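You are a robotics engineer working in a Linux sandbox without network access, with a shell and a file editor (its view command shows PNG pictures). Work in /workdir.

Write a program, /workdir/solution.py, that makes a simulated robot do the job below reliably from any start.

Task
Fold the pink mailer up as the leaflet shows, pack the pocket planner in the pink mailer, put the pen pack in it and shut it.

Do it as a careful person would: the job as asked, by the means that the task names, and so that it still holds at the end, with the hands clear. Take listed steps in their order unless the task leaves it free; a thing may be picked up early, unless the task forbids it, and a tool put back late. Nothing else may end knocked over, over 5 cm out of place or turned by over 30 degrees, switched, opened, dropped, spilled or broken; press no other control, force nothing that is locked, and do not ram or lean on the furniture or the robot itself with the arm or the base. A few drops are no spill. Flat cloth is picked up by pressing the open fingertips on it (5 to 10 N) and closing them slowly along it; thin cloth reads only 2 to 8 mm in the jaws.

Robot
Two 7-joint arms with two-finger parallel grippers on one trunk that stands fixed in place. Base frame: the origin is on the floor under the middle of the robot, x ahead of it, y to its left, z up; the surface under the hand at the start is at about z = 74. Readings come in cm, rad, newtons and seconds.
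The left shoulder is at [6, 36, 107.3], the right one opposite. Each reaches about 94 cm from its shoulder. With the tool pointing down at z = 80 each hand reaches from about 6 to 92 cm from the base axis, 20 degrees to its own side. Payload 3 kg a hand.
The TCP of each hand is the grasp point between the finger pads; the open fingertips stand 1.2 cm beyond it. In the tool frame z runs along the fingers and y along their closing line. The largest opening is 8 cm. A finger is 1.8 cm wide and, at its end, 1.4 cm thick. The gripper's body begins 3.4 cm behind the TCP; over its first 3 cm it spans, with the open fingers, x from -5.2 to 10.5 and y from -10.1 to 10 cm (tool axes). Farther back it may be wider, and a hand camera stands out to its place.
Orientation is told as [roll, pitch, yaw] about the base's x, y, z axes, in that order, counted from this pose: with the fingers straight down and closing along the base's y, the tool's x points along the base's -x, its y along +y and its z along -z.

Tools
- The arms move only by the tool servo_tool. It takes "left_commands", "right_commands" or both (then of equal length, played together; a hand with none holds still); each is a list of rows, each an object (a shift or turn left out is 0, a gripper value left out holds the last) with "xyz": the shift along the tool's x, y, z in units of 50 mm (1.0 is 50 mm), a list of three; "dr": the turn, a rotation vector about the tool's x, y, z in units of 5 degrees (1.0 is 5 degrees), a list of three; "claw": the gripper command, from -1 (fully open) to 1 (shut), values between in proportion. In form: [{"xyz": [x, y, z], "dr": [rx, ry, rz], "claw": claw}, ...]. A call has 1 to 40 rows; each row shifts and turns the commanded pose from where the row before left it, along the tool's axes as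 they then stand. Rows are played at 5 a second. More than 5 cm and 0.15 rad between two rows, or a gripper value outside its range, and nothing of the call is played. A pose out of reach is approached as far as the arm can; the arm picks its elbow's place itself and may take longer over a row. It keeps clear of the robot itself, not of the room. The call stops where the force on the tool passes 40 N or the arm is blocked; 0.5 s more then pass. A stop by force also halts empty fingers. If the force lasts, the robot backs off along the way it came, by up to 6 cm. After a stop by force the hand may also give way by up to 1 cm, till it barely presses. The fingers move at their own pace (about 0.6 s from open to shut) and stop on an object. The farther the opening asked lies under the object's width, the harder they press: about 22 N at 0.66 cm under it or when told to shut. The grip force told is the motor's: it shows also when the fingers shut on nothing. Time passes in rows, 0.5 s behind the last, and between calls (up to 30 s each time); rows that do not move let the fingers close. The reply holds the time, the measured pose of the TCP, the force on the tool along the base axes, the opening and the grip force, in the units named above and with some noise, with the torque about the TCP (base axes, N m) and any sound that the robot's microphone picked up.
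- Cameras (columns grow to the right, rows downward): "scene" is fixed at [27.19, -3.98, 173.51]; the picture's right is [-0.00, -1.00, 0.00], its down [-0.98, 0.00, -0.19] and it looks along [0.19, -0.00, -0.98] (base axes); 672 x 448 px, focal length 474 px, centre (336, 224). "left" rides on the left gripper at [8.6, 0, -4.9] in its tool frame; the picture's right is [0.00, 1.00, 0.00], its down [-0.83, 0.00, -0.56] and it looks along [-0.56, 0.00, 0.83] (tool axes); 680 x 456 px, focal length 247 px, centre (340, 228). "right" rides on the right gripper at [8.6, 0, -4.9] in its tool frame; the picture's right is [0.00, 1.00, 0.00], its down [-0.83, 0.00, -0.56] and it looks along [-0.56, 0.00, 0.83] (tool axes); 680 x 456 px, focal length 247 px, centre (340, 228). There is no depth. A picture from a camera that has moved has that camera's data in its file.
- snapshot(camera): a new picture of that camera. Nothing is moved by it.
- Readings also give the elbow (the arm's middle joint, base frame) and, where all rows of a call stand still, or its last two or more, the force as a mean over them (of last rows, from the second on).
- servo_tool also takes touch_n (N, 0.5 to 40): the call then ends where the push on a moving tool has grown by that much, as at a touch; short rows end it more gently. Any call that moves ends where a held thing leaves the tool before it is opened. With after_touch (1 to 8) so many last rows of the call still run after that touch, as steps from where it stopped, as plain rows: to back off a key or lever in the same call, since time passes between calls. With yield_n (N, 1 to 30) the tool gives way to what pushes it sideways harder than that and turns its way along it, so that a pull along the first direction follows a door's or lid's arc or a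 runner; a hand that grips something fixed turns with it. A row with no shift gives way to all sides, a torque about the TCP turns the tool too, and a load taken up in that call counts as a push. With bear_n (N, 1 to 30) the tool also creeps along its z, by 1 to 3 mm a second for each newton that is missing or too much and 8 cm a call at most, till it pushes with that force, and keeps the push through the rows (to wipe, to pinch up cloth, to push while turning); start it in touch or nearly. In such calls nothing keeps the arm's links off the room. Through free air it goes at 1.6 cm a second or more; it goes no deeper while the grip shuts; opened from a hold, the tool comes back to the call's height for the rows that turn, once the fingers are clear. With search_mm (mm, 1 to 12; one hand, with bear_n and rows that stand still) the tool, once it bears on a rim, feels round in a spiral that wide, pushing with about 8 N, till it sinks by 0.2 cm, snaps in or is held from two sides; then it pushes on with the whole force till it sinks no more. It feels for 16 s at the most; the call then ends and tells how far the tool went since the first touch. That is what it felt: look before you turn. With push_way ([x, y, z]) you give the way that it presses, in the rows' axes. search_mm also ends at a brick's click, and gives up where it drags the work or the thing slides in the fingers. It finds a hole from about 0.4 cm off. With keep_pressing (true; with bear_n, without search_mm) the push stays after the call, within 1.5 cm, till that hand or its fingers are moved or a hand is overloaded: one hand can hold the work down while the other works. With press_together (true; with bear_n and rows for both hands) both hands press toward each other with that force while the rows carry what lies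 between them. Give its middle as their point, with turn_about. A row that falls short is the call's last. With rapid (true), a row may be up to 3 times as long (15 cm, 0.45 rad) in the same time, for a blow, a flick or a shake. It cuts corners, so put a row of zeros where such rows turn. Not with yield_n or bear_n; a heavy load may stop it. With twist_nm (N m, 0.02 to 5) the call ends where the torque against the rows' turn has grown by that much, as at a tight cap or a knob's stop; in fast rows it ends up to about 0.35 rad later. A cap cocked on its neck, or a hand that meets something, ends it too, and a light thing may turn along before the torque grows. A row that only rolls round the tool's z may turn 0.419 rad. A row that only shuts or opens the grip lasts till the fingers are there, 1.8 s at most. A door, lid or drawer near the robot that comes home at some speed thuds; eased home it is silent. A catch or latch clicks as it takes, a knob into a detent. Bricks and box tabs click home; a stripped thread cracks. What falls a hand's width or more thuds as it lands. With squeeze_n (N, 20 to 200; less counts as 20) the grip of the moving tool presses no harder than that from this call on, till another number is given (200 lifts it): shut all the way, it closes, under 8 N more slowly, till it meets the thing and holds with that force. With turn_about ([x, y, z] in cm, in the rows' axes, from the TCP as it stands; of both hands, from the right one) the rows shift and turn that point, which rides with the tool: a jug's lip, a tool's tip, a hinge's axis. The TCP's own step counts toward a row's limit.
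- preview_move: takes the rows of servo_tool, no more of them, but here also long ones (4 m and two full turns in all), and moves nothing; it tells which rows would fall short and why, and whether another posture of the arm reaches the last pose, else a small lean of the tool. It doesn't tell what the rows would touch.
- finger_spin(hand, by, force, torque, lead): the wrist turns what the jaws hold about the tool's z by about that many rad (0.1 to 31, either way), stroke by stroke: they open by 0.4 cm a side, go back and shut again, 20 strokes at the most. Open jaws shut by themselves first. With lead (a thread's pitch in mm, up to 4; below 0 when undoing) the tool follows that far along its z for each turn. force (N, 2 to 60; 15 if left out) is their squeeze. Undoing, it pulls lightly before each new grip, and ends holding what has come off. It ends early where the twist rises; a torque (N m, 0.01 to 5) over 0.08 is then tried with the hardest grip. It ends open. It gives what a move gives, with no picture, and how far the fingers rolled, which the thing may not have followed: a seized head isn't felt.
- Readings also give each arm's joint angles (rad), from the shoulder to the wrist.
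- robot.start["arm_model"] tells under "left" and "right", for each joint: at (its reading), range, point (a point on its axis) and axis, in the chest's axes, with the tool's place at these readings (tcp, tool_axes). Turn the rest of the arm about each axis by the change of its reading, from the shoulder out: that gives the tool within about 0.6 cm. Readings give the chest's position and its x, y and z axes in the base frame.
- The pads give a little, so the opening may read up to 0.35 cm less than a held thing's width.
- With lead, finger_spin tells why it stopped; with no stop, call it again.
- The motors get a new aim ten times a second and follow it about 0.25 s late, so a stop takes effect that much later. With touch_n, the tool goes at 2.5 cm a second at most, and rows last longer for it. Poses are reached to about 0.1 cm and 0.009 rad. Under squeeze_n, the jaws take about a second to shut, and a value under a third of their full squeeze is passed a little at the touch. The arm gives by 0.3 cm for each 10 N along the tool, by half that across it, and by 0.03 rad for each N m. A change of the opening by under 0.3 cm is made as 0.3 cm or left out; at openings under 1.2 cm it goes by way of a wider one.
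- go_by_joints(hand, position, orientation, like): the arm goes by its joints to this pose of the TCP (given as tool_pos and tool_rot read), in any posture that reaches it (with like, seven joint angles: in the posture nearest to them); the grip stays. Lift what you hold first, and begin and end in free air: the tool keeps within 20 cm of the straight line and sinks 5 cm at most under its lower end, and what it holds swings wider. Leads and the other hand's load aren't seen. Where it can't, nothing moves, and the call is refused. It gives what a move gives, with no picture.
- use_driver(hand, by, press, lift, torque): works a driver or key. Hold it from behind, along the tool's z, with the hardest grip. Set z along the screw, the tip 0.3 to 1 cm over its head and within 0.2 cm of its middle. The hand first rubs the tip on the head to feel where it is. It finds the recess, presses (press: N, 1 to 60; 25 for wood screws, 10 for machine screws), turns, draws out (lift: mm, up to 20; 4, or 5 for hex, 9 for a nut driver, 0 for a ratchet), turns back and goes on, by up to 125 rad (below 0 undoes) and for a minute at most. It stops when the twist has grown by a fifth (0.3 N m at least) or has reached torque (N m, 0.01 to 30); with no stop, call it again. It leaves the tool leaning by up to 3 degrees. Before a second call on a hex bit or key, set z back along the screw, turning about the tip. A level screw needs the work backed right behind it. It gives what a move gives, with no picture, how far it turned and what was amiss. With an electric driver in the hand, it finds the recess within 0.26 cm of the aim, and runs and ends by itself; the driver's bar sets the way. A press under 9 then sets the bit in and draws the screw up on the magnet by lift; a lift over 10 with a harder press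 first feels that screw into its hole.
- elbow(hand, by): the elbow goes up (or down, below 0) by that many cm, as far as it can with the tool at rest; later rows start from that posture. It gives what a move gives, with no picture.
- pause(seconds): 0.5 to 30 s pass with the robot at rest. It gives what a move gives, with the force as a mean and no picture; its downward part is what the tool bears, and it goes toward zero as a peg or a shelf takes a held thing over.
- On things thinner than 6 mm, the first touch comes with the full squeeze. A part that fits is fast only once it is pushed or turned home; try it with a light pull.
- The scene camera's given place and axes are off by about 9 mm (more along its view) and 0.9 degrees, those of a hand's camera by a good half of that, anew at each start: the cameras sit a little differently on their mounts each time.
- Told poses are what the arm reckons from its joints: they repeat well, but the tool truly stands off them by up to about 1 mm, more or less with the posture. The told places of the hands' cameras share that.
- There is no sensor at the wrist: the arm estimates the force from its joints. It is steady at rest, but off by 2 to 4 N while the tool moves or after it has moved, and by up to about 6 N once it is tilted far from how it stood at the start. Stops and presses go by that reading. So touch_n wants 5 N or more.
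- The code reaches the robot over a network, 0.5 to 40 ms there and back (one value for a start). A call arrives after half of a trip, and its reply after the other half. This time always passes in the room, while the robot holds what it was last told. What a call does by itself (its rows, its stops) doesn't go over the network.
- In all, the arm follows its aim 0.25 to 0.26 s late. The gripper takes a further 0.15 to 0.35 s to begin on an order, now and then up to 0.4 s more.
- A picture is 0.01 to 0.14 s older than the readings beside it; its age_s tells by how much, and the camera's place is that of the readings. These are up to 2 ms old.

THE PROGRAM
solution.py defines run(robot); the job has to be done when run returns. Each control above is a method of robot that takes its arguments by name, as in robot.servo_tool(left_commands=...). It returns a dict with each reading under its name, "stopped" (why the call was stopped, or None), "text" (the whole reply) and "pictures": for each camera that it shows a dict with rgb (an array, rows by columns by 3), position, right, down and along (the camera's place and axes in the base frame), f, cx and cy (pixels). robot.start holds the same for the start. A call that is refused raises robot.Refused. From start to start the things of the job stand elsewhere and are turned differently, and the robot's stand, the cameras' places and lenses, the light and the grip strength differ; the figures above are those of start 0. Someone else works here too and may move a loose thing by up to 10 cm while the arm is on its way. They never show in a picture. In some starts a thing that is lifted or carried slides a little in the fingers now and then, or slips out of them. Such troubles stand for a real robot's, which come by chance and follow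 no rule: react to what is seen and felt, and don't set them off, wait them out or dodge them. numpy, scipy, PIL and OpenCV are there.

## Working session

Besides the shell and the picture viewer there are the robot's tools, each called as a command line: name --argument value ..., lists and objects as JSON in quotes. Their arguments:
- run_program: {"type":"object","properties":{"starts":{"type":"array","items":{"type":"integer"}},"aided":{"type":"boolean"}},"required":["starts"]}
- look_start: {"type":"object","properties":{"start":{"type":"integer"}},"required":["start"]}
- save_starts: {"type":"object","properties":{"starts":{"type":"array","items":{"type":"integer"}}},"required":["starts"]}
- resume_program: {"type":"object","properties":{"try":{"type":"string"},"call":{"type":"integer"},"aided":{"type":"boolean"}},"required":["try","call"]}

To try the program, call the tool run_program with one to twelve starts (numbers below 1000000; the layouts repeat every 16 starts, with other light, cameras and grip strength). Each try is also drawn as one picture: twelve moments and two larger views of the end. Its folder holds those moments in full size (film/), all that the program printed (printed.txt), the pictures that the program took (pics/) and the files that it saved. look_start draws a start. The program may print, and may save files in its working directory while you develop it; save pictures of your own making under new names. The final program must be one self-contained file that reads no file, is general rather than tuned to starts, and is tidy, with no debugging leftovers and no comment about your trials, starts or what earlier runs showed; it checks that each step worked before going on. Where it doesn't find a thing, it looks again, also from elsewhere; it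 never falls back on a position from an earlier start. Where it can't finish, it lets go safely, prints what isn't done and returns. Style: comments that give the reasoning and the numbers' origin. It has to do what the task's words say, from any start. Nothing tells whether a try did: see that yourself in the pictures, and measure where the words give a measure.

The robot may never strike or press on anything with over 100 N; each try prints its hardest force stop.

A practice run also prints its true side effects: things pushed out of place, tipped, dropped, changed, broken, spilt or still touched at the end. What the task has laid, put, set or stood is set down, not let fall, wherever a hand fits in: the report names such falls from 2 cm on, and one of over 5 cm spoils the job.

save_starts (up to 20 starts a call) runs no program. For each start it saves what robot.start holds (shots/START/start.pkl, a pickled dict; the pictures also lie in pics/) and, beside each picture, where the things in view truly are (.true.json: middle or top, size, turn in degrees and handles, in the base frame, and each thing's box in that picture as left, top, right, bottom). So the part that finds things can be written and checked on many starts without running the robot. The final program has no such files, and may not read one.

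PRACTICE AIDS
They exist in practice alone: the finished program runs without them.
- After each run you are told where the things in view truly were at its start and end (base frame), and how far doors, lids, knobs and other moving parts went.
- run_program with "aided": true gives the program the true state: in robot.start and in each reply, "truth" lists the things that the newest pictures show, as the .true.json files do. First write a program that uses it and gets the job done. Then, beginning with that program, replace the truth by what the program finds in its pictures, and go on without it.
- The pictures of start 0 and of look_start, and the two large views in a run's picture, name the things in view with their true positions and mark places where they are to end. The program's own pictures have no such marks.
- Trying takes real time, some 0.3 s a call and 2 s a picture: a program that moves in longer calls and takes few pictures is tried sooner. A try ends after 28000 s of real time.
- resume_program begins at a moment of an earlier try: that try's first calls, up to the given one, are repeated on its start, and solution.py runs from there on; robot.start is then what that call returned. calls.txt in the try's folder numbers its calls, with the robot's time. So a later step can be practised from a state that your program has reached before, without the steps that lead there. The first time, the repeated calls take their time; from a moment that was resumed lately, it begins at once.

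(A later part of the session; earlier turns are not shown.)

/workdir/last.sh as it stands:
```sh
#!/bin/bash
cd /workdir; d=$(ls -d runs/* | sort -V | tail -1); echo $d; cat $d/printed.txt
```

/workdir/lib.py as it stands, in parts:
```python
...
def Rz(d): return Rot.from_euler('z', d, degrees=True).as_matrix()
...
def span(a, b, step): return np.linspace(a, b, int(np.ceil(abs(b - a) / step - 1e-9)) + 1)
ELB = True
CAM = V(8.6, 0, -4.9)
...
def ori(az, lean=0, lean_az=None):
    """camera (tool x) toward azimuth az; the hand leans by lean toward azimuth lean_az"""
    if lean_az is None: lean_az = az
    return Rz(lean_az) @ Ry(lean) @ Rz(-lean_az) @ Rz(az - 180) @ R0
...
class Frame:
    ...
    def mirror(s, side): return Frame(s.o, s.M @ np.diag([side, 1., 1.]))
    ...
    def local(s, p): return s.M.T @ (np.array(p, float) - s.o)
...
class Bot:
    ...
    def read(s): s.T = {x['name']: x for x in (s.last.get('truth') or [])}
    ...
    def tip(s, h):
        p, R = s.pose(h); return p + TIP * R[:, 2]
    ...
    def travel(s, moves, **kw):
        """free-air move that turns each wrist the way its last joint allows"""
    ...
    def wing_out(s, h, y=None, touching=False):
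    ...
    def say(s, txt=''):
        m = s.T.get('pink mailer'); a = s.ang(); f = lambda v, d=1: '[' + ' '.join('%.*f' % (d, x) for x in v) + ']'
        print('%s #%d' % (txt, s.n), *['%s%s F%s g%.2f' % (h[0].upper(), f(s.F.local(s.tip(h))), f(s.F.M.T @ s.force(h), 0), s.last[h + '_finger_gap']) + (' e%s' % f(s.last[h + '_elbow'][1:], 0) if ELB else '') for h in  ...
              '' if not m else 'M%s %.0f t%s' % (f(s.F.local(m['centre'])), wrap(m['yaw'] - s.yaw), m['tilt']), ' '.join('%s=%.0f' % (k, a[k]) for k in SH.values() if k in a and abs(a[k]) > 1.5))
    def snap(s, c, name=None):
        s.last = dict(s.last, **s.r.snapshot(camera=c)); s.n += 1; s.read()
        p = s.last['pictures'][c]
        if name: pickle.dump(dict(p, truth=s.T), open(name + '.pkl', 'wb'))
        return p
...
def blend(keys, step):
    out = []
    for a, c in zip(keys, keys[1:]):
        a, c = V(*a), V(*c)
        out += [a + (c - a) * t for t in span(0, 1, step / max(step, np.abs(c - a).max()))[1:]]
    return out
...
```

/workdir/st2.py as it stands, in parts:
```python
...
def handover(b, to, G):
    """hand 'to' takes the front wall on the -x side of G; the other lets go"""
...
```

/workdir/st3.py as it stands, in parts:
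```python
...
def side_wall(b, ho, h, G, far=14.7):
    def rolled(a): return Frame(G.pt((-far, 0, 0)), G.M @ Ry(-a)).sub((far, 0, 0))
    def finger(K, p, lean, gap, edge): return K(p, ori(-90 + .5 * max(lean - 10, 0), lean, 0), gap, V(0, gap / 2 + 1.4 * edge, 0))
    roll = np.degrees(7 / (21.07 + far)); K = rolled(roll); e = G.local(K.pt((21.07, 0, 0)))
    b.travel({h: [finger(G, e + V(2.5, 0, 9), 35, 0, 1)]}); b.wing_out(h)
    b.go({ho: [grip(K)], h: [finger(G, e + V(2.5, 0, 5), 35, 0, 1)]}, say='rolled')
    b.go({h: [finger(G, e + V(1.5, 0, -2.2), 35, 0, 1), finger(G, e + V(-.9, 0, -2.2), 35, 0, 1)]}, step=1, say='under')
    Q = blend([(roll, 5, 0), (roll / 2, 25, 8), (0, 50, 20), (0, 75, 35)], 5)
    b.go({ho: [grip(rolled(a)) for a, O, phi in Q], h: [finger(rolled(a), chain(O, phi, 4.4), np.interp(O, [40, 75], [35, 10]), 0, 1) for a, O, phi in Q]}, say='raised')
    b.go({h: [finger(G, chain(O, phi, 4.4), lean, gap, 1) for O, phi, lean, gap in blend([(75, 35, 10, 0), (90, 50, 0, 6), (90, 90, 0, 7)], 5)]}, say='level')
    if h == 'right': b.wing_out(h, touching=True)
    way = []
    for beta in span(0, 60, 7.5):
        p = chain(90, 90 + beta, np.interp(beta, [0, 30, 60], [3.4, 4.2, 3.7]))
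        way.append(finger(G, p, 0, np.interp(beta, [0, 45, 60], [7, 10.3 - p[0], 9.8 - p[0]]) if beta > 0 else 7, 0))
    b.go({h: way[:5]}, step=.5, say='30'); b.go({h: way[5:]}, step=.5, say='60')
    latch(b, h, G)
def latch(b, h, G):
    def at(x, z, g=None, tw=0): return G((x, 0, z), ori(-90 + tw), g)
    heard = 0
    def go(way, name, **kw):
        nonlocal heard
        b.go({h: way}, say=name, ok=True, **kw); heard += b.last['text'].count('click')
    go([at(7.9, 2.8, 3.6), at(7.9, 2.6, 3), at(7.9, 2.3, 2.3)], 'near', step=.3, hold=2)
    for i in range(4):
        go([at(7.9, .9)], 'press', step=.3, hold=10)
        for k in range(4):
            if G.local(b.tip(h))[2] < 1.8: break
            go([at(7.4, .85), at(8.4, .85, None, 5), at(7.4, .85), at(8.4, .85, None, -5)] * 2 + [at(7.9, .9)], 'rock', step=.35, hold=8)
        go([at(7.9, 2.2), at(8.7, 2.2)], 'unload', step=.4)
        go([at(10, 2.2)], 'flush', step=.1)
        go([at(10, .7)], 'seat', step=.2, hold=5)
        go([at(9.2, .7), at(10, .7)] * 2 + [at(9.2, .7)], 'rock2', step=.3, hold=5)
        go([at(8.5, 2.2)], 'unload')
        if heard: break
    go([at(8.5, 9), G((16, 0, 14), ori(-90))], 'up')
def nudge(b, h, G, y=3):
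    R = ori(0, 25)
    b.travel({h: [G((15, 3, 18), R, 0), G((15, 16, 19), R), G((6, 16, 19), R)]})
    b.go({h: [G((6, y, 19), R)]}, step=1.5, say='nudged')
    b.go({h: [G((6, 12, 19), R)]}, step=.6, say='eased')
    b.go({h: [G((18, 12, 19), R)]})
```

```bash
cd /workdir; ./last.sh | cut -c1-230 | head -38; ls runs/062_start1/pics
```

```text
runs/062_start1
up #1 L[15.9 -0.0 14.1] F[1 1 -1] g2.23 e[51 133] R[-5.0 -5.4 3.3] F[0 -0 -2] g0.27 e[-36 110] M[0.0 0.1 0.2] 0 t0 F=89 B=88 lf=91 rf=90 lb=94 rO=90 rT=89 rI=90
  elbow right [ 38.49 -35.8  110.21] -> [ 37.09 -31.29 116.19] 1.4s None 0.07
  elbow left [ 19.51  50.91 133.01] -> [ 19.7  57.6 127.6] 1.3s None 0.03
handed #8 L[5.0 -5.4 3.4] F[0 -1 -1] g0.27 e[54 121] R[-17.4 -5.0 14.9] F[-0 -1 -2] g2.48 e[-41 125] M[0.0 0.1 0.2] 0 t0 F=89 B=88 lf=91 rf=90 lb=94 rO=90 rT=89 rI=90
  elbow right [ 32.69 -41.29 125.41] -> [ 28.61 -32.21 130.63] 1.7s None 0.03
  elbow right [ 27.3 -43.3 131. ] -> [ 25.9  -38.4  133.09] 1.2s None 0.06
rolled #12 L[5.9 -5.4 4.3] F[-2 2 -4] g0.27 e[59 117] R[-23.9 0.3 11.1] F[1 -2 -1] g0.00 e[-39 131] M[0.3 0.1 2.2] 0 t13 F=90 B=88 lf=91 rf=90 lb=94 rO=90 rT=89 rI=90
under #13 L[5.9 -5.4 4.3] F[-1 1 -4] g0.27 e[59 117] R[-20.4 0.3 3.9] F[-1 0 -1] g0.00 e[-37 126] M[0.3 0.1 2.2] 0 t13 F=89 B=88 lf=91 rf=90 lb=94 rO=90 rT=89 rI=90
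raised #14 L[5.0 -5.3 3.4] F[-1 -0 -1] g0.27 e[53 121] R[-10.3 0.0 10.4] F[-1 -0 -1] g0.00 e[-25 130] M[0.0 0.1 0.2] 0 t0 F=89 B=88 lf=91 rf=90 lb=94 lO=85 rO=90 rT=89 rI=90
level #15 L[5.0 -5.4 3.4] F[-1 1 -2] g0.27 e[53 121] R[-8.8 -0.1 6.7] F[1 1 2] g7.10 e[-21 127] M[-0.1 0.1 0.2] 0 t0 F=89 B=88 lf=91 rf=90 lb=94 lO=90 rO=90 rT=89 rI=90
  elbow right [ 27.69 -21.4  126.9 ] -> [ 38.21 -36.79 112.69] 2.2s None 0.11
30 #17 L[4.9 -5.4 3.4] F[-1 -1 -2] g0.27 e[53 122] R[-7.6 0.0 4.4] F[1 1 2] g6.09 e[-36 112] M[-0.1 0.1 0.2] 0 t0 F=90 B=88 lf=91 rf=90 lb=93 lO=90 rO=90 rT=89 rI=90
60 #18 L[4.9 -5.4 3.4] F[-2 -0 -2] g0.27 e[53 122] R[-8.0 -0.0 3.2] F[2 1 2] g3.61 e[-36 111] M[-0.2 0.0 0.2] 0 t0 F=90 B=88 lf=91 rf=90 lb=93 lO=90 rO=90 rT=89 rI=90
near #19 L[5.1 -5.5 3.4] F[3 -2 -2] g0.27 e[53 122] R[-8.0 -0.1 2.5] F[-3 1 5] g2.06 e[-36 110] M[0.0 0.0 0.1] 0 t0 F=90 B=88 lf=91 rf=90 lb=92 lO=90 rO=90 rT=89 rI=90
press #20 L[5.1 -5.4 3.4] F[3 -3 -3] g0.27 e[53 122] R[-7.9 -0.2 2.4] F[-9 8 31] g2.06 e[-36 110] M[0.0 0.0 0.1] 0 t0 F=90 B=88 lf=91 rf=90 lb=92 lO=90 rO=90 rT=89 rI=90
rock #21 L[5.0 -5.4 3.4] F[-1 -2 -2] g0.27 e[53 122] R[-8.0 -0.1 1.5] F[-6 2 13] g2.39 e[-35 110] M[-0.1 0.0 0.1] 0 t0 F=90 B=88 lf=90 rf=90 lb=90 lO=90 rO=90 rT=89 rI=90
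unload #22 L[4.8 -5.3 3.4] F[-5 2 -0] g0.27 e[53 122] R[-8.5 -0.0 2.2] F[4 -0 -1] g2.35 e[-36 110] M[-0.3 0.1 0.2] 0 t0 F=90 B=88 lf=89 rf=90 lb=90 lO=89 rO=90 rT=89 rI=90
flush #23 L[4.4 -5.2 3.4] F[-12 3 0] g0.29 e[53 122] R[-9.5 0.0 2.4] F[12 -2 -1] g2.52 e[-37 111] M[-0.8 0.2 0.3] 1 t1 F=90 B=88 lf=89 rf=90 lb=89 lO=89 rO=90 rT=89 rI=90
seat #24 L[4.4 -5.2 3.4] F[-12 2 -2] g0.29 e[53 122] R[-9.3 0.0 1.7] F[11 1 17] g2.48 e[-37 110] M[-0.7 0.2 0.1] 1 t0 F=90 B=88 lf=89 rf=90 lb=89 lO=89 rO=90 rT=89 rI=90
rock2 #25 L[4.7 -5.3 3.4] F[-5 1 -1] g0.29 e[53 122] R[-9.1 -0.2 1.7] F[-3 2 18] g2.37 e[-36 110] M[-0.5 0.1 0.1] 1 t0 F=90 B=88 lf=89 rf=90 lb=89 lO=89 rO=90 rT=89 rI=90
unload #26 L[4.9 -5.4 3.4] F[-1 -1 -0] g0.27 e[53 122] R[-8.5 0.0 2.2] F[1 1 0] g2.31 e[-36 111] M[-0.1 0.0 0.2] 0 t0 F=90 B=88 lf=89 rf=90 lb=89 lO=89 rO=90 rT=89 rI=90
press #27 L[5.1 -5.4 3.4] F[3 -1 -0] g0.27 e[53 122] R[-7.9 -0.2 1.6] F[-5 3 12] g2.37 e[-35 110] M[0.0 0.0 0.1] 0 t0 F=90 B=88 lf=90 rf=90 lb=90 lO=90 rO=90 rT=89 rI=90
unload #28 L[4.8 -5.4 3.4] F[-1 2 0] g0.27 e[53 122] R[-8.5 -0.0 2.2] F[2 0 -1] g2.33 e[-36 111] M[-0.2 0.1 0.2] 0 t0 F=90 B=88 lf=89 rf=90 lb=90 lO=89 rO=90 rT=89 rI=90
flush #29 L[4.5 -5.2 3.4] F[-9 3 -0] g0.29 e[53 122] R[-9.5 -0.0 2.4] F[11 -2 -0] g2.48 e[-37 111] M[-0.7 0.2 0.2] 1 t1 F=90 B=88 lf=89 rf=90 lb=89 lO=89 rO=90 rT=89 rI=90
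seat #30 L[4.5 -5.2 3.4] F[-9 2 -1] g0.29 e[53 122] R[-9.4 -0.0 1.7] F[9 4 18] g2.44 e[-37 110] M[-0.6 0.2 0.1] 1 t0 F=90 B=88 lf=89 rf=90 lb=89 lO=89 rO=90 rT=89 rI=90
rock2 #31 L[4.8 -5.3 3.4] F[-5 1 -2] g0.29 e[53 122] R[-9.1 -0.2 1.7] F[-3 2 20] g2.33 e[-36 110] M[-0.4 0.0 0.1] 1 t0 F=90 B=88 lf=90 rf=90 lb=90 lO=90 rO=90 rT=89 rI=90
unload #32 L[4.9 -5.4 3.4] F[-2 1 -2] g0.27 e[53 122] R[-8.4 0.0 2.2] F[1 2 -0] g2.31 e[-36 110] M[-0.1 0.0 0.2] 0 t0 F=90 B=88 lf=89 rf=90 lb=90 lO=89 rO=90 rT=89 rI=90
press #33 L[5.0 -5.4 3.4] F[1 -0 -3] g0.27 e[53 122] R[-7.9 -0.1 1.5] F[-5 5 16] g2.33 e[-35 110] M[-0.1 0.0 0.1] 0 t0 F=90 B=88 lf=90 rf=90 lb=90 lO=90 rO=90 rT=89 rI=90
unload #34 L[4.9 -5.4 3.4] F[-3 1 -0] g0.27 e[53 122] R[-8.6 -0.0 2.2] F[1 1 -1] g2.33 e[-36 111] M[-0.2 0.1 0.2] 0 t0 F=90 B=88 lf=89 rf=90 lb=90 lO=89 rO=90 rT=89 rI=90
flush #35 L[4.5 -5.3 3.4] F[-10 2 -0] g0.27 e[53 121] R[-9.5 -0.0 2.4] F[10 -1 -1] g2.48 e[-37 111] M[-0.6 0.2 0.3] 0 t1 F=90 B=88 lf=89 rf=90 lb=89 lO=89 rO=90 rT=89 rI=90
seat #36 L[4.5 -5.2 3.4] F[-11 1 -2] g0.29 e[53 122] R[-9.4 -0.0 1.7] F[6 3 18] g2.42 e[-37 110] M[-0.6 0.2 0.1] 1 t0 F=90 B=88 lf=89 rf=90 lb=89 lO=89 rO=90 rT=89 rI=90
rock2 #37 L[4.8 -5.3 3.4] F[-6 1 -2] g0.29 e[53 122] R[-9.1 -0.1 1.7] F[-2 3 21] g2.31 e[-36 110] M[-0.3 0.0 0.1] 1 t0 F=90 B=88 lf=90 rf=90 lb=90 lO=90 rO=90 rT=89 rI=90
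unload #38 L[4.9 -5.4 3.4] F[-3 1 -0] g0.27 e[53 122] R[-8.4 0.0 2.2] F[1 0 0] g2.31 e[-36 110] M[-0.1 0.0 0.2] 0 t0 F=90 B=88 lf=89 rf=90 lb=90 lO=89 rO=90 rT=89 rI=90
press #39 L[5.0 -5.4 3.4] F[1 -0 -1] g0.27 e[53 122] R[-7.9 -0.1 1.5] F[-6 4 14] g2.35 e[-35 110] M[-0.1 0.0 0.2] 0 t0 F=90 B=88 lf=90 rf=90 lb=90 lO=90 rO=90 rT=89 rI=90
unload #40 L[4.9 -5.4 3.4] F[-3 1 2] g0.27 e[53 122] R[-8.6 -0.0 2.3] F[2 0 -0] g2.31 e[-36 111] M[-0.2 0.1 0.2] 0 t0 F=90 B=88 lf=89 rf=90 lb=90 lO=89 rO=90 rT=89 rI=90
flush #41 L[4.5 -5.3 3.4] F[-9 3 1] g0.27 e[53 122] R[-9.5 0.0 2.4] F[11 -2 1] g2.50 e[-37 110] M[-0.6 0.2 0.2] 0 t0 F=90 B=88 lf=89 rf=90 lb=89 lO=89 rO=90 rT=89 rI=90
seat #42 L[4.5 -5.2 3.4] F[-10 2 -1] g0.29 e[53 122] R[-9.4 0.0 1.7] F[8 3 19] g2.42 e[-37 110] M[-0.6 0.2 0.1] 1 t0 F=90 B=88 lf=89 rf=90 lb=89 lO=89 rO=90 rT=89 rI=90
214_left.json
214_left.png
215_right.json
215_right.png
216_scene.json
216_scene.png
```

```bash
cd /workdir; cat > e29.py <<'E'
def main(b):
    F = b.F = Frame((55, 15, 74), Rz(97)); b.yaw = 97; G = F.mirror(-1); h = 'right'
    def at(x, z, g=None, tw=0): return G((x, 0, z), ori(-90 + tw), g)
    def go(way, name, **kw):
        b.go({h: way}, ok=True, **kw); b.snap('left'); b.say(name)
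    b.snap('left'); b.say('start')
    go([at(8.7, 2.3, 2.3)], '8.7', step=.2)
    go([at(9.4, 2.3)], '9.4', step=.1)
    go([at(10, 2.3)], '10', step=.1)
    go([at(10.5, 2.3)], '10.5', step=.1)
    b.snap('right')
    go([at(10.5, .7)], 'seat', step=.2, hold=5)
E
sed -i 's/^ELB = True/ELB = False/' lib.py;  cat lib.py st1.py st2.py st3.py e29.py > solution.py; sed -n 140,146p runs/062_start1/calls.txt | cut -c1-150
```

```text
140 360.8 s servo_tool
141 362.1 s servo_tool
142 363.8 s servo_tool
143 367.4 s servo_tool
144 374.5 s servo_tool
145 376.2 s servo_tool
146 379.3 s servo_tool
```

resume_program --try "062_start1" --call 142 --aided true

```text
start 1: the program ran to its end; ended at 374 s after 12 calls; force stops 0; side effects: order box front is still touched; order box left inner is still touched; order box left roll is still touched; picture: runs/063_start1/film.png
truly, at the start (base frame, cm): pink mailer middle [54.0, 7.7, 74.1], turned 6.0 degrees; pocket planner middle [54.4, -24.8, 75.2], turned -108.0 degrees; pink mailer inside top [54.0, 8.1, 74.3], turned 6.0 degrees; pen pack middle [63.6, -28.1, 75.2], turned -113.0 degrees; pink mailer back wall middle [53.1, 16.1, 74.1], turned to -0.0 degrees (shut 90.0, open 0.0); pink mailer lid middle [52.2, 24.2, 74.1], turned to -0.0 degrees (shut 90.0, open 0.0); pink mailer left back ear middle [42.3, 14.7, 74.1], turned to 0.0 degrees (shut 90.0, open 0.0); pink mailer right back ear middle [63.9, 17.1, 74.1], turned to 0.0 degrees (shut 90.0, open 0.0); pink mailer left lid wing middle [42.4, 23.2, 74.1], turned to 0.0 degrees (shut 90.0, open 0.0); pink mailer right lid wing middle [62.0, 25.3, 74.1], turned to 0.0 degrees (shut 90.0, open 0.0); pink mailer left outer wall middle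 [42.3, 6.4, 74.1], turned to -0.0 degrees (shut 90.0, open 0.0); pink mailer tuck flap middle [51.3, 32.0, 74.1], turned to -0.0 degrees (shut 90.0, open 0.0); pink mailer right outer wall middle [65.8, 9.1, 74.1], turned to -0.0 degrees (shut 90.0, open 0.0); pink mailer left wall top middle [39.0, 6.1, 74.1], turned to 0.0 degrees (shut 90.0, open 0.0); pink mailer front wall middle [54.9, -0.5, 74.1], turned to 0.0 degrees (shut 90.0, open 0.0); pink mailer right wall top middle [69.0, 9.4, 74.1], turned to 0.0 degrees (shut 90.0, open 0.0)
truly, at the end (base frame, cm): pink mailer middle [54.9, 14.1, 74.1], turned 98.0 degrees; pocket planner middle [54.4, -24.8, 75.2], turned -108.0 degrees; pink mailer left outer wall middle [56.2, 5.4, 77.1], turned to 89.3 degrees (shut 90.0, open 0.0); pink mailer left inner wall middle [56.0, 6.4, 77.4], turned to 100.7 degrees (shut 90.0, open 0.0); pink mailer left front ear middle [59.1, 6.2, 77.0], turned to 89.4 degrees (shut 90.0, open 0.0); pink mailer left wall top middle [56.1, 5.7, 80.2], turned to 72.5 degrees (shut 90.0, open 0.0); pink mailer front wall middle [60.3, 14.9, 77.1], turned to 89.5 degrees (shut 90.0, open 0.0); pink mailer right inner wall middle [53.7, 22.2, 77.2], turned to 90.0 degrees (shut 90.0, open 0.0); pink mailer right outer wall middle [53.6, 22.9, 77.1], turned to 89.5 degrees (shut 90.0, open 0.0); pink mailer right back ear middle [50.6, 22.1, 77.0], turned to 89.5 degrees (shut 90.0, open 0.0); pink mailer left lid wing middle [50.5, 3.6, 85.3], turned to -4.0 degrees (shut 90.0, open 0.0); pink mailer back wall middle [49.4, 13.4, 77.1], turned to 88.1 degrees (shut 90.0, open 0.0); pink mailer lid middle [49.2, 13.3, 85.3], turned to 0.4 degrees (shut 90.0, open 0.0); pink mailer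 right lid wing middle [47.7, 23.1, 85.3], turned to -1.1 degrees (shut 90.0, open 0.0); pink mailer tuck flap middle [49.1, 13.3, 93.1], turned to 1.3 degrees (shut 90.0, open 0.0); order tray middle [58.9, -26.4, 74.5], turned -110.0 degrees
truly, parts that move: pink mailer back wall turns from 90 (shut) to 0 (open) degrees: -0 at the start, -0 to 88.1 on the way, 88.1 at the end; pink mailer lid turns from 90 (shut) to 0 (open) degrees: -0 at the start, -0 to 0.4 on the way, 0.4 at the end; pink mailer left back ear turns from 90 (shut) to 0 (open) degrees: 0 at the start, 0 to 93.7 on the way, 89.4 at the end; pink mailer right back ear turns from 90 (shut) to 0 (open) degrees: 0 at the start, 0 to 89.5 on the way, 89.5 at the end; pink mailer left lid wing turns from 90 (shut) to 0 (open) degrees: 0 at the start, -4 to 0 on the way, -4 at the end; pink mailer right lid wing turns from 90 (shut) to 0 (open) degrees: 0 at the start, -1.2 to 0 on the way, -1.1 at the end; pink mailer left outer wall turns from 90 (shut) to 0 (open) degrees: -0 at the start, -0 to 90.4 on the way, 89.3 at the end; pink mailer tuck flap turns from 90 (shut) to 0 (open) degrees: -0 at the start, -0 to 1.3 on the way, 1.3 at the end
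start #1 L[5.1 -5.4 3.4] F[3 -2 -2] g0.27 R[-8.0 -0.1 2.5] F[-3 1 5] g2.06 M[0.0 0.0 0.1] 0 t0 F=90 B=88 lf=91 lb=92 lO=90 rO=90
8.7 #3 L[4.7 -5.3 3.4] F[-5 1 -1] g0.27 R[-8.4 0.0 2.2] F[5 1 1] g2.33 M[-0.3 0.1 0.2] 0 t0 F=90 B=88 lf=89 lb=89 lO=89 rO=90
9.4 #5 L[4.5 -5.2 3.4] F[-10 3 -1] g0.27 R[-8.9 0.1 2.2] F[10 -1 -0] g2.46 M[-0.7 0.2 0.2] 1 t0 F=90 B=88 lf=89 lb=89 lO=89 rO=90
10 #7 L[4.3 -5.2 3.4] F[-12 3 -1] g0.29 R[-9.4 0.1 2.3] F[13 -1 -1] g2.50 M[-0.8 0.2 0.2] 1 t0 F=90 B=88 lf=89 lb=89 lO=89 rO=90
10.5 #9 L[4.3 -5.2 3.4] F[-14 4 -1] g0.29 R[-9.8 0.1 2.4] F[15 -3 0] g2.52 M[-0.9 0.2 0.2] 1 t0 F=90 B=88 lf=89 lb=89 lO=89 rO=90
seat #12 L[4.3 -5.1 3.4] F[-14 2 -2] g0.29 R[-9.7 0.1 1.7] F[11 3 22] g2.46 M[-0.9 0.2 0.1] 1 t0 F=90 B=88 lf=89 rb=90 lO=89 lT=72 lI=101 rO=90 rI=90
```

```bash
cd /workdir; ls runs/063_start1/pics | grep png; python - <<'E'
import cv2,glob,numpy as np
fs=sorted(glob.glob('/workdir/runs/063_start1/pics/*.png'))
print(fs)
a=cv2.imread([f for f in fs if 'left' in f][-1]); b=cv2.imread([f for f in fs if 'right' in f][-1])
cv2.imwrite('/workdir/v/a.png',np.hstack([a,b]))
E
```

```text
186_left.png
188_left.png
190_left.png
192_left.png
194_left.png
195_right.png
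197_left.png
['/workdir/runs/063_start1/pics/186_left.png', '/workdir/runs/063_start1/pics/188_left.png', '/workdir/runs/063_start1/pics/190_left.png', '/workdir/runs/063_start1/pics/192_left.png', '/workdir/runs/063_start1/pics/194_left.png', '/workdir/runs/063_start1/pics/195_right.png', '/workdir/runs/063_start1/pics/197_left.png']
```

View /workdir/v/a.png

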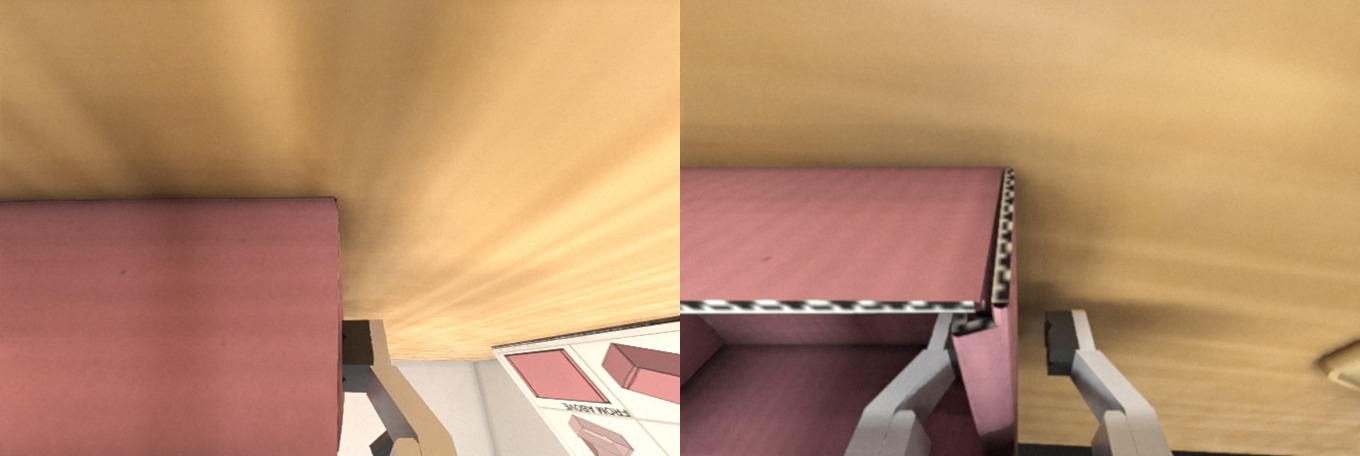

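```bash
cd /workdir; python - <<'E'
s=open('st3.py').read()
i=s.index("    go([at(7.9, 2.8, 3.6), at(7.9, 2.6, 3)"); j=s.index("def nudge")
s=s[:i]+'''    go([at(7.9, 3.2, 3.6), at(7.9, 3.2, 3), at(7.9, 3.2, 2.3)], 'near', step=.3, hold=2)
    for i in range(4):
        if first or i:
            go([at(7.9, 2.3), at(7.9, .9)], 'press', step=.3, hold=10)
            for k in range(4):
                if G.local(b.tip(h))[2] < 1.8: break
                go([at(7.4, .85), at(8.4, .85, None, 5), at(7.4, .85), at(8.4, .85, None, -5)] * 2 + [at(7.9, .9)], 'rock', step=.35, hold=8)
            go([at(7.9, 2.2)], 'unload', step=.4)
        go([at(9.9, 3.6)], 'flush', step=.15)
        go([at(9.9, .7)], 'seat', step=.25, hold=5)
        go([at(9.2, .7), at(9.9, .7)] * 2 + [at(9.2, .7)], 'rock2', step=.3, hold=5)
        go([at(8.5, 2.2)], 'unload')
        if heard: break
    go([at(8.5, 9)], 'up')
    b.travel({h: [G((16, 0, 14), ori(-90))]})
'''+s[j:]
s=s.replace("def latch(b, h, G):","def latch(b, h, G, first):").replace("    latch(b, h, G)\n","    latch(b, h, G, far > 10)\n")
open('st3.py','w').write(s)
E
cat > e29.py <<'E'
def main(b):
    F = b.F = Frame((55, 15, 74), Rz(97)); b.yaw = 97; G = F.mirror(-1); h = 'right'
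    latch(b, h, G, False)
    b.snap('right'); b.say('end')
E
cat lib.py st1.py st2.py st3.py e29.py > solution.py
```

```text
(no output)
```

resume_program --try "062_start1" --call 141 --aided true

```text
start 1: the program ran to its end; ended at 429 s after 27 calls; force stops 0; side effects: order box front is still touched; picture: runs/064_start1/film.png
truly, at the start (base frame, cm): pink mailer middle [54.0, 7.7, 74.1], turned 6.0 degrees; pocket planner middle [54.4, -24.8, 75.2], turned -108.0 degrees; pink mailer inside top [54.0, 8.1, 74.3], turned 6.0 degrees; pen pack middle [63.6, -28.1, 75.2], turned -113.0 degrees; pink mailer back wall middle [53.1, 16.1, 74.1], turned to -0.0 degrees (shut 90.0, open 0.0); pink mailer lid middle [52.2, 24.2, 74.1], turned to -0.0 degrees (shut 90.0, open 0.0); pink mailer left back ear middle [42.3, 14.7, 74.1], turned to 0.0 degrees (shut 90.0, open 0.0); pink mailer right back ear middle [63.9, 17.1, 74.1], turned to 0.0 degrees (shut 90.0, open 0.0); pink mailer left lid wing middle [42.4, 23.2, 74.1], turned to 0.0 degrees (shut 90.0, open 0.0); pink mailer right lid wing middle [62.0, 25.3, 74.1], turned to 0.0 degrees (shut 90.0, open 0.0); pink mailer left outer wall middle [42.3, 6.4, 74.1], turned to -0.0 degrees (shut 90.0, open 0.0); pink mailer tuck flap middle [51.3, 32.0, 74.1], turned to -0.0 degrees (shut 90.0, open 0.0); pink mailer right outer wall middle [65.8, 9.1, 74.1], turned to -0.0 degrees (shut 90.0, open 0.0); pink mailer left wall top middle [39.0, 6.1, 74.1], turned to 0.0 degrees (shut 90.0, open 0.0); pink mailer front wall middle [54.9, -0.5, 74.1], turned to 0.0 degrees (shut 90.0, open 0.0); pink mailer right wall top middle [69.0, 9.4, 74.1], turned to 0.0 degrees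 (shut 90.0, open 0.0)
truly, at the end (base frame, cm): pink mailer middle [54.9, 14.6, 74.5], turned 97.0 degrees; pocket planner middle [54.4, -24.8, 75.2], turned -108.0 degrees; pink mailer inside top [54.5, 14.5, 74.7], turned 97.0 degrees; pen pack middle [63.6, -28.1, 75.2], turned -113.0 degrees; pink mailer right front ear middle [56.9, 23.5, 77.0], turned to 89.5 degrees (shut 90.0, open 0.0); pink mailer front wall middle [60.3, 15.3, 77.4], turned to 89.9 degrees (shut 90.0, open 0.0); pink mailer right inner wall middle [53.9, 22.8, 77.2], turned to 90.1 degrees (shut 90.0, open 0.0); pink mailer right wall top middle [53.8, 23.3, 80.1], turned to 89.2 degrees (shut 90.0, open 0.0); pink mailer right outer wall middle [53.8, 23.5, 77.1], turned to 89.5 degrees (shut 90.0, open 0.0); pink mailer right back ear middle [50.8, 22.7, 77.0], turned to 89.5 degrees (shut 90.0, open 0.0); pink mailer left lid wing middle [50.2, 4.5, 86.1], turned to -3.9 degrees (shut 90.0, open 0.0); pink mailer left wall top middle [56.4, 2.5, 80.0], turned to 57.1 degrees (shut 90.0, open 0.0); pink mailer left inner wall middle [56.1, 5.3, 81.4], turned to 45.6 degrees (shut 90.0, open 0.0); pink mailer back wall middle [49.5, 14.0, 77.5], turned to 88.3 degrees (shut 90.0, open 0.0); pink mailer left outer wall middle [56.2, 4.1, 77.3], turned to 51.8 degrees (shut 90.0, open 0.0); pink mailer right lid wing middle [47.9, 24.1, 85.3], turned to -1.1 degrees (shut 90.0, open 0.0)
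truly, parts that move: pink mailer back wall turns from 90 (shut) to 0 (open) degrees: -0 at the start, -0 to 88.3 on the way, 88.3 at the end; pink mailer lid turns from 90 (shut) to 0 (open) degrees: -0 at the start, -0.6 to 0.4 on the way, -0.6 at the end; pink mailer left back ear turns from 90 (shut) to 0 (open) degrees: 0 at the start, 0 to 93.7 on the way, 89.3 at the end; pink mailer right back ear turns from 90 (shut) to 0 (open) degrees: 0 at the start, 0 to 89.5 on the way, 89.5 at the end; pink mailer left lid wing turns from 90 (shut) to 0 (open) degrees: 0 at the start, -3.9 to 0 on the way, -3.9 at the end; pink mailer right lid wing turns from 90 (shut) to 0 (open) degrees: 0 at the start, -1.2 to 0 on the way, -1.1 at the end; pink mailer left outer wall turns from 90 (shut) to 0 (open) degrees: -0 at the start, -0 to 90.4 on the way, 51.8 at the end; pink mailer tuck flap turns from 90 (shut) to 0 (open) degrees: -0 at the start, -0 to -0 on the way, -0 at the end
=89 rO=90 rT=89 rI=90
unload #11 L[4.8 -5.4 3.4] F[-2 0 1] g0.27 R[-8.6 0.0 2.2] F[1 2 -1] g2.37 M[-0.3 0.0 0.3] 1 t1 F=90 B=88 lf=89 rf=90 lb=89 lO=89 rO=90 rT=89 rI=90
press #12 L[5.0 -5.4 3.4] F[2 0 -2] g0.27 R[-8.0 -0.1 1.5] F[-2 2 12] g2.39 M[-0.1 0.0 0.2] 0 t0 F=90 B=88 lf=90 rf=90 lb=90 lO=90 rO=90 rT=89 rI=90
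unload #13 L[5.0 -5.4 3.5] F[2 1 2] g0.27 R[-8.0 0.1 2.2] F[-2 1 -3] g2.35 M[-0.2 0.1 0.4] 0 t1 F=90 B=88 lf=90 rf=90 lb=90 lO=89 rO=90 rT=89 rI=90
  NOTE 14 STOP stopped in row 6 (right hand): the held thing left the tool; the commanded pose is now the measured 
flush #14 L[4.9 -5.4 3.4] F[-3 3 0] g0.27 R[-8.5 0.0 2.7] F[2 -0 -1] g2.33 M[-0.3 0.0 0.3] 0 t1 F=90 B=88 lf=89 rf=90 lb=90 lO=89 rO=90 rT=89 rI=90
seat #15 L[4.4 -5.2 3.4] F[-12 2 -2] g0.29 R[-9.0 0.0 1.7] F[16 1 17] g2.58 M[-0.8 0.2 0.1] 1 t0 F=90 B=88 lf=89 rf=90 lb=89 lO=89 rO=90 rT=89 rI=90
rock2 #16 L[4.5 -5.2 3.4] F[-10 1 -3] g0.29 R[-8.9 -0.1 1.6] F[5 1 17] g2.46 M[-0.7 0.1 0.1] 2 t0 F=90 B=88 lf=89 rf=90 lb=89 lO=89 rO=90 rT=89 rI=90
unload #17 L[4.8 -5.4 3.4] F[-3 -0 -1] g0.27 R[-8.5 0.0 2.2] F[1 1 -2] g2.31 M[-0.3 0.0 0.2] 1 t0 F=90 B=88 lf=89 rf=90 lb=89 lO=89 rO=90 rT=89 rI=90
press #18 L[5.0 -5.4 3.4] F[1 -2 -2] g0.27 R[-7.9 -0.1 1.5] F[-4 1 12] g2.46 M[-0.1 0.0 0.2] 0 t0 F=90 B=88 lf=90 rf=90 lb=90 lO=90 rO=90 rT=89 rI=90
unload #19 L[4.9 -5.4 3.5] F[2 -1 0] g0.27 R[-8.0 0.1 2.1] F[-3 1 -1] g2.37 M[-0.2 0.1 0.4] 0 t1 F=90 B=88 lf=90 rf=90 lb=90 lO=90 rO=90 rT=89 rI=90
  NOTE 20 STOP stopped in row 7 (right hand): the held thing left the tool; the commanded pose is now the measured 
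flush #20 L[4.8 -5.3 3.4] F[-4 0 -1] g0.27 R[-8.6 0.1 2.7] F[2 1 -1] g2.31 M[-0.3 0.0 0.3] 0 t1 F=90 B=88 lf=89 rf=90 lb=90 lO=89 rO=90 rT=89 rI=90
seat #21 L[4.4 -5.2 3.4] F[-11 1 -3] g0.29 R[-9.0 0.0 1.7] F[15 -0 16] g2.56 M[-0.8 0.2 0.1] 1 t0 F=90 B=88 lf=89 rf=90 lb=89 lO=89 rO=90 rT=89 rI=90
rock2 #22 L[4.5 -5.2 3.4] F[-10 1 -3] g0.29 R[-8.9 -0.1 1.6] F[4 2 14] g2.44 M[-0.8 0.1 0.1] 2 t0 F=90 B=88 lf=89 rf=90 lb=89 lO=89 rO=90 rT=89 rI=90
unload #23 L[4.8 -5.4 3.4] F[-2 -0 0] g0.27 R[-8.5 -0.1 2.2] F[2 1 -1] g2.31 M[-0.4 0.0 0.2] 1 t0 F=90 B=88 lf=89 rf=90 lb=89 lO=89 rO=90 rT=89 rI=90
up #24 L[4.8 -5.3 3.5] F[-1 -0 2] g0.27 R[-8.5 -0.1 9.0] F[-0 0 -0] g2.29 M[-0.4 0.1 0.5] 0 t2 F=90 B=88 lf=89 rf=90 lb=89 lO=52 rO=90 rT=89 rI=90
end #27 L[4.8 -5.3 3.5] F[-0 -0 3] g0.27 R[-16.0 -0.0 14.0] F[1 1 0] g2.29 M[-0.4 0.1 0.5] 0 t2 F=90 B=88 rf=90 rb=90 lO=52 lT=57 lI=46 rO=90 rT=89 rI=90 lW=-4
```

```bash
cd /workdir; ./last.sh | cut -c1-230 | head -16
```

```text
runs/064_start1
near #1 L[5.0 -5.4 3.4] F[1 -1 -2] g0.27 R[-7.9 0.0 3.1] F[-2 2 -0] g2.25 M[0.0 0.0 0.2] 0 t0 F=90 B=88 lf=91 rf=90 lb=92 lO=90 rO=90 rT=89 rI=90
flush #2 L[4.3 -5.2 3.5] F[-13 2 0] g0.29 R[-9.3 0.1 3.6] F[13 -1 -3] g2.37 M[-1.0 0.2 0.3] 1 t1 F=90 B=88 lf=89 rf=90 lb=89 lO=89 rO=90 rT=89 rI=90
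seat #3 L[4.3 -5.2 3.4] F[-13 1 -2] g0.29 R[-8.9 -0.0 1.8] F[16 1 18] g2.62 M[-0.9 0.2 0.1] 2 t0 F=90 B=88 lf=89 rf=90 lb=89 lO=89 rO=90 rT=89 rI=90
rock2 #4 L[4.4 -5.2 3.3] F[-11 1 -2] g0.29 R[-8.7 -0.1 1.5] F[6 1 15] g2.50 M[-0.8 0.1 0.1] 2 t0 F=90 B=88 lf=89 rf=90 lb=89 lO=89 rO=90 rT=89 rI=90
unload #5 L[4.7 -5.3 3.5] F[-5 0 1] g0.27 R[-8.3 0.0 2.1] F[4 1 -2] g2.39 M[-0.5 0.1 0.4] 1 t2 F=90 B=88 lf=89 rf=90 lb=89 lO=89 rO=90 rT=89 rI=90
press #6 L[5.1 -5.4 3.4] F[2 -2 -2] g0.27 R[-7.9 -0.1 1.5] F[-6 6 13] g2.44 M[-0.0 -0.1 0.1] 1 t0 F=90 B=88 lf=90 rf=90 lb=90 lO=90 rO=90 rT=89 rI=90
unload #7 L[5.1 -5.5 3.5] F[2 -1 1] g0.27 R[-7.9 -0.0 2.0] F[-3 3 -3] g2.37 M[-0.1 0.0 0.4] 0 t1 F=90 B=88 lf=89 rf=90 lb=90 lO=89 rO=90 rT=89 rI=90
  NOTE 8 STOP stopped in row 6 (right hand): the held thing left the tool; the commanded pose is now the measured 
flush #8 L[4.9 -5.4 3.4] F[-2 -1 -0] g0.27 R[-8.3 -0.0 2.6] F[1 1 -0] g2.35 M[-0.3 0.0 0.3] 0 t1 F=90 B=88 lf=89 rf=90 lb=89 lO=89 rO=90 rT=89 rI=90
seat #9 L[4.5 -5.2 3.4] F[-11 0 -1] g0.29 R[-9.1 -0.0 1.9] F[18 -1 16] g2.67 M[-0.7 0.2 0.1] 1 t0 F=90 B=88 lf=89 rf=90 lb=89 lO=89 rO=90 rT=89 rI=90
rock2 #10 L[4.5 -5.2 3.4] F[-10 1 -1] g0.29 R[-9.0 -0.0 1.6] F[4 1 15] g2.52 M[-0.7 0.1 0.1] 2 t0 F=90 B=88 lf=89 rf=90 lb=89 lO=89 rO=90 rT=89 rI=90
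unload #11 L[4.8 -5.4 3.4] F[-2 0 1] g0.27 R[-8.6 0.0 2.2] F[1 2 -1] g2.37 M[-0.3 0.0 0.3] 1 t1 F=90 B=88 lf=89 rf=90 lb=89 lO=89 rO=90 rT=89 rI=90
press #12 L[5.0 -5.4 3.4] F[2 0 -2] g0.27 R[-8.0 -0.1 1.5] F[-2 2 12] g2.39 M[-0.1 0.0 0.2] 0 t0 F=90 B=88 lf=90 rf=90 lb=90 lO=90 rO=90 rT=89 rI=90
unload #13 L[5.0 -5.4 3.5] F[2 1 2] g0.27 R[-8.0 0.1 2.2] F[-2 1 -3] g2.35 M[-0.2 0.1 0.4] 0 t1 F=90 B=88 lf=90 rf=90 lb=90 lO=89 rO=90 rT=89 rI=90
  NOTE 14 STOP stopped in row 6 (right hand): the held thing left the tool; the commanded pose is now the measured 
```

```bash
cd /workdir; cat > e29.py <<'E'
def main(b):
    F = b.F = Frame((55, 15, 74), Rz(97)); b.yaw = 97; G = F.mirror(-1); h = 'right'
    def at(x, z, g=None, tw=0): return G((x, 0, z), ori(-90 + tw), g)
    def go(way, name, **kw):
        b.go({h: way}, ok=True, **kw); b.snap('right'); b.say(name)
    go([at(x, z, g) for x, z, g in blend([(7.9, 2.8, 3.6), (8.4, 3, 1.3)], .5)], 'near')
    go([at(8.48, 2.8, 1.0)], 'p', hold=2)
    go([at(8.48, 2.3, 1.0)], 'pinch', hold=2)
    for i in range(3):
        go([at(8.48, 2.0), at(8.48, .65)] * 2, 'cycle', step=.5)
    go([at(8.48, 2.3)], 'unload')
    go([at(8.48, 2.3, 3)], 'open', hold=3)
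    go([at(8.48, 9)], 'up')
    go([at(16, 14)], 'end')
E
cat lib.py st1.py st2.py st3.py e29.py > solution.py
```

```text
(no output)
```

resume_program --try "062_start1" --call 141 --aided true

```text
start 1: the program ran to its end; ended at 379 s after 20 calls; force stops 0; side effects: order box front is still touched; picture: runs/065_start1/film.png
truly, at the start (base frame, cm): pink mailer middle [54.0, 7.7, 74.1], turned 6.0 degrees; pocket planner middle [54.4, -24.8, 75.2], turned -108.0 degrees; pink mailer inside top [54.0, 8.1, 74.3], turned 6.0 degrees; pen pack middle [63.6, -28.1, 75.2], turned -113.0 degrees; pink mailer back wall middle [53.1, 16.1, 74.1], turned to -0.0 degrees (shut 90.0, open 0.0); pink mailer lid middle [52.2, 24.2, 74.1], turned to -0.0 degrees (shut 90.0, open 0.0); pink mailer left back ear middle [42.3, 14.7, 74.1], turned to 0.0 degrees (shut 90.0, open 0.0); pink mailer right back ear middle [63.9, 17.1, 74.1], turned to 0.0 degrees (shut 90.0, open 0.0); pink mailer left lid wing middle [42.4, 23.2, 74.1], turned to 0.0 degrees (shut 90.0, open 0.0); pink mailer right lid wing middle [62.0, 25.3, 74.1], turned to 0.0 degrees (shut 90.0, open 0.0); pink mailer left outer wall middle [42.3, 6.4, 74.1], turned to -0.0 degrees (shut 90.0, open 0.0); pink mailer tuck flap middle [51.3, 32.0, 74.1], turned to -0.0 degrees (shut 90.0, open 0.0); pink mailer right outer wall middle [65.8, 9.1, 74.1], turned to -0.0 degrees (shut 90.0, open 0.0); pink mailer left wall top middle [39.0, 6.1, 74.1], turned to 0.0 degrees (shut 90.0, open 0.0); pink mailer front wall middle [54.9, -0.5, 74.1], turned to 0.0 degrees (shut 90.0, open 0.0); pink mailer right wall top middle [69.0, 9.4, 74.1], turned to 0.0 degrees (shut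 90.0, open 0.0)
truly, at the end (base frame, cm): pink mailer middle [55.0, 14.9, 74.2], turned 97.0 degrees; pocket planner middle [54.4, -24.8, 75.2], turned -108.0 degrees; pink mailer inside top [54.6, 14.9, 74.4], turned 97.0 degrees; pen pack middle [63.6, -28.1, 75.2], turned -113.0 degrees; pink mailer front wall middle [60.3, 15.6, 77.2], turned to 90.2 degrees (shut 90.0, open 0.0); pink mailer right inner wall middle [54.0, 23.0, 77.2], turned to 90.2 degrees (shut 90.0, open 0.0); pink mailer right wall top middle [54.0, 23.4, 80.1], turned to 89.1 degrees (shut 90.0, open 0.0); pink mailer right outer wall middle [53.9, 23.7, 77.2], turned to 89.5 degrees (shut 90.0, open 0.0); pink mailer right back ear middle [51.0, 23.0, 77.0], turned to 89.5 degrees (shut 90.0, open 0.0); pink mailer left lid wing middle [50.5, 4.6, 85.5], turned to -3.9 degrees (shut 90.0, open 0.0); pink mailer left wall top middle [56.0, 6.5, 80.2], turned to 88.6 degrees (shut 90.0, open 0.0); pink mailer back wall middle [49.6, 14.3, 77.2], turned to 89.4 degrees (shut 90.0, open 0.0); pink mailer right lid wing middle [48.3, 24.1, 85.4], turned to -1.1 degrees (shut 90.0, open 0.0); pink mailer left outer wall middle [56.0, 6.2, 77.3], turned to 89.5 degrees (shut 90.0, open 0.0); pink mailer lid middle [49.5, 14.4, 85.4], turned to -0.1 degrees (shut 90.0, open 0.0); pink mailer tuck flap middle [49.5, 14.4, 93.2], turned to 1.2 degrees (shut 90.0, open 0.0)
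truly, parts that move: pink mailer back wall turns from 90 (shut) to 0 (open) degrees: -0 at the start, -0 to 89.4 on the way, 89.4 at the end; pink mailer lid turns from 90 (shut) to 0 (open) degrees: -0 at the start, -0.1 to 0.6 on the way, -0.1 at the end; pink mailer left back ear turns from 90 (shut) to 0 (open) degrees: 0 at the start, 0 to 0 on the way, 0 at the end; pink mailer right back ear turns from 90 (shut) to 0 (open) degrees: 0 at the start, 0 to 89.5 on the way, 89.5 at the end; pink mailer left lid wing turns from 90 (shut) to 0 (open) degrees: 0 at the start, -4 to 0 on the way, -3.9 at the end; pink mailer right lid wing turns from 90 (shut) to 0 (open) degrees: 0 at the start, -1.2 to 0 on the way, -1.1 at the end; pink mailer left outer wall turns from 90 (shut) to 0 (open) degrees: -0 at the start, -0 to 90.4 on the way, 89.5 at the end; pink mailer tuck flap turns from 90 (shut) to 0 (open) degrees: -0 at the start, -0 to 1.3 on the way, 1.2 at the end
near #2 L[4.9 -5.4 3.4] F[-1 -2 -2] g0.27 R[-8.3 -0.0 2.9] F[0 2 0] g1.72 M[-0.1 0.0 0.2] 0 t0 F=90 B=88 lf=90 rb=90 lO=90 lT=84 lI=81 rO=90 rI=90 lW=-4
p #4 L[4.9 -5.4 3.4] F[-0 -1 -3] g0.27 R[-8.4 -0.0 2.9] F[-1 4 5] g1.49 M[-0.1 0.0 0.1] 1 t0 F=90 B=88 lf=90 rb=90 lO=90 lT=76 lI=93 rO=90 rI=90 lW=-4
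pinch #6 L[4.9 -5.4 3.4] F[-0 -2 -2] g0.27 R[-8.4 -0.0 2.9] F[-2 4 15] g1.51 M[-0.1 0.0 0.1] 1 t0 F=90 B=88 lf=90 rb=90 lO=90 lT=76 lI=93 rO=90 rI=90 lW=-4
  NOTE 7 heard: click, click STOP stopped in row 7 (right hand): the held thing left the tool; the commanded pose is now the measured 
cycle #8 L[5.0 -5.4 3.4] F[1 -0 -2] g0.27 R[-8.6 -0.2 1.9] F[1 0 -1] g1.34 M[0.0 0.0 0.2] 0 t0 F=90 B=89 lf=90 rb=90 lO=90 lT=82 lI=97 rO=90 rI=90 lW=-4
cycle #10 L[5.1 -5.5 3.4] F[2 -1 -3] g0.27 R[-8.4 0.0 1.5] F[-7 4 17] g1.15 M[0.1 -0.0 0.2] 0 t0 F=90 B=89 lf=90 rb=90 lO=90 lT=89 lI=91 rO=90 rI=90 lW=-4
cycle #12 L[5.1 -5.4 3.4] F[2 -1 -3] g0.27 R[-8.4 0.0 1.5] F[-7 4 16] g1.15 M[0.1 0.1 0.2] 0 t0 F=90 B=89 lf=90 lO=90 lT=89 lI=91 rO=90 rI=90 lW=-4
unload #14 L[5.1 -5.5 3.4] F[1 -1 -2] g0.27 R[-8.5 0.0 2.2] F[-2 0 -1] g1.07 M[0.0 0.1 0.3] 0 t1 F=90 B=89 lf=90 rb=90 lO=90 lT=89 lI=91 rO=90 rI=90 lW=-4
open #16 L[5.0 -5.5 3.4] F[-1 0 -2] g0.27 R[-8.4 0.1 2.3] F[0 0 0] g2.98 M[0.0 0.0 0.2] 0 t0 F=90 B=89 lf=90 rb=90 lO=90 lT=89 lI=91 rO=90 rI=90 lW=-4
up #18 L[5.0 -5.5 3.4] F[-2 -0 -2] g0.27 R[-8.4 0.1 9.1] F[-1 1 -0] g2.98 M[0.0 0.0 0.2] 0 t0 F=90 B=89 lf=90 lO=90 lT=89 lI=91 rO=90 rT=89 rI=90 lW=-4
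end #20 L[5.0 -5.5 3.4] F[-1 1 -2] g0.27 R[-16.0 0.1 14.1] F[-1 0 0] g2.98 M[-0.1 0.0 0.2] 0 t0 F=90 B=89 rb=90 lO=90 lT=89 rO=90 rT=89 rI=90 lW=-4
```

```bash
cd /workdir; python - <<'E'
s=open('st3.py').read()
i=s.index("    go([at(7.9, 3.2, 3.6), at(7.9, 3.2, 3)"); j=s.index("def nudge")
s=s[:i]+'''    def depth(): return G.local(b.tip(h))[2]
    go([at(7.9, 2.8, 3.6), at(7.9, 2.7, 3), at(7.9, 2.6, 2.3)], 'near', step=.3, hold=1)
    for i in range(4):
        if first or i:
            go([at(7.9, 2.3, 2.3), at(7.9, .9)], 'press', step=.3, hold=10)
            for k in range(4):
                if depth() < 1.8: break
                go([at(7.4, .85), at(8.4, .85, None, 5), at(7.4, .85), at(8.4, .85, None, -5)] * 2 + [at(7.9, .9)], 'rock', step=.35, hold=8)
            go([at(7.9, 2.2)], 'unload', step=.4)
        go([at(8.3, 2.4, 1.5), at(8.48, 2.5, 1.0)], 'pinch', step=.2, hold=3)
        for k in range(4):
            go([at(8.48, 2.3, 1.0), at(8.48, .7)] * 2, 'cycle', step=.5)
            if heard >= 2 and depth() < 1.65: break
        go([at(8.48, 2.3)], 'unload')
        if heard >= 2: break
    go([at(8.48, 2.3, 3)], 'open', hold=2)
    go([at(8.5, 9)], 'up')
    b.travel({h: [G((16, 0, 14), ori(-90))]})
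'''+s[j:]
open('st3.py','w').write(s)
E
cat > e29.py <<'E'
def main(b):
    F = b.F = Frame((55, 15, 74), Rz(97)); b.yaw = 97
    latch(b, 'left', F, True)
    b.wing_out('right', -31, True); G = F.mirror(-1); handover(b, 'left', G)
    side_wall(b, 'left', 'right', G, 8.97)
    b.snap('right'); b.say('end')
E
cat lib.py st1.py st2.py st3.py e29.py > solution.py
```

```text
(no output)
```

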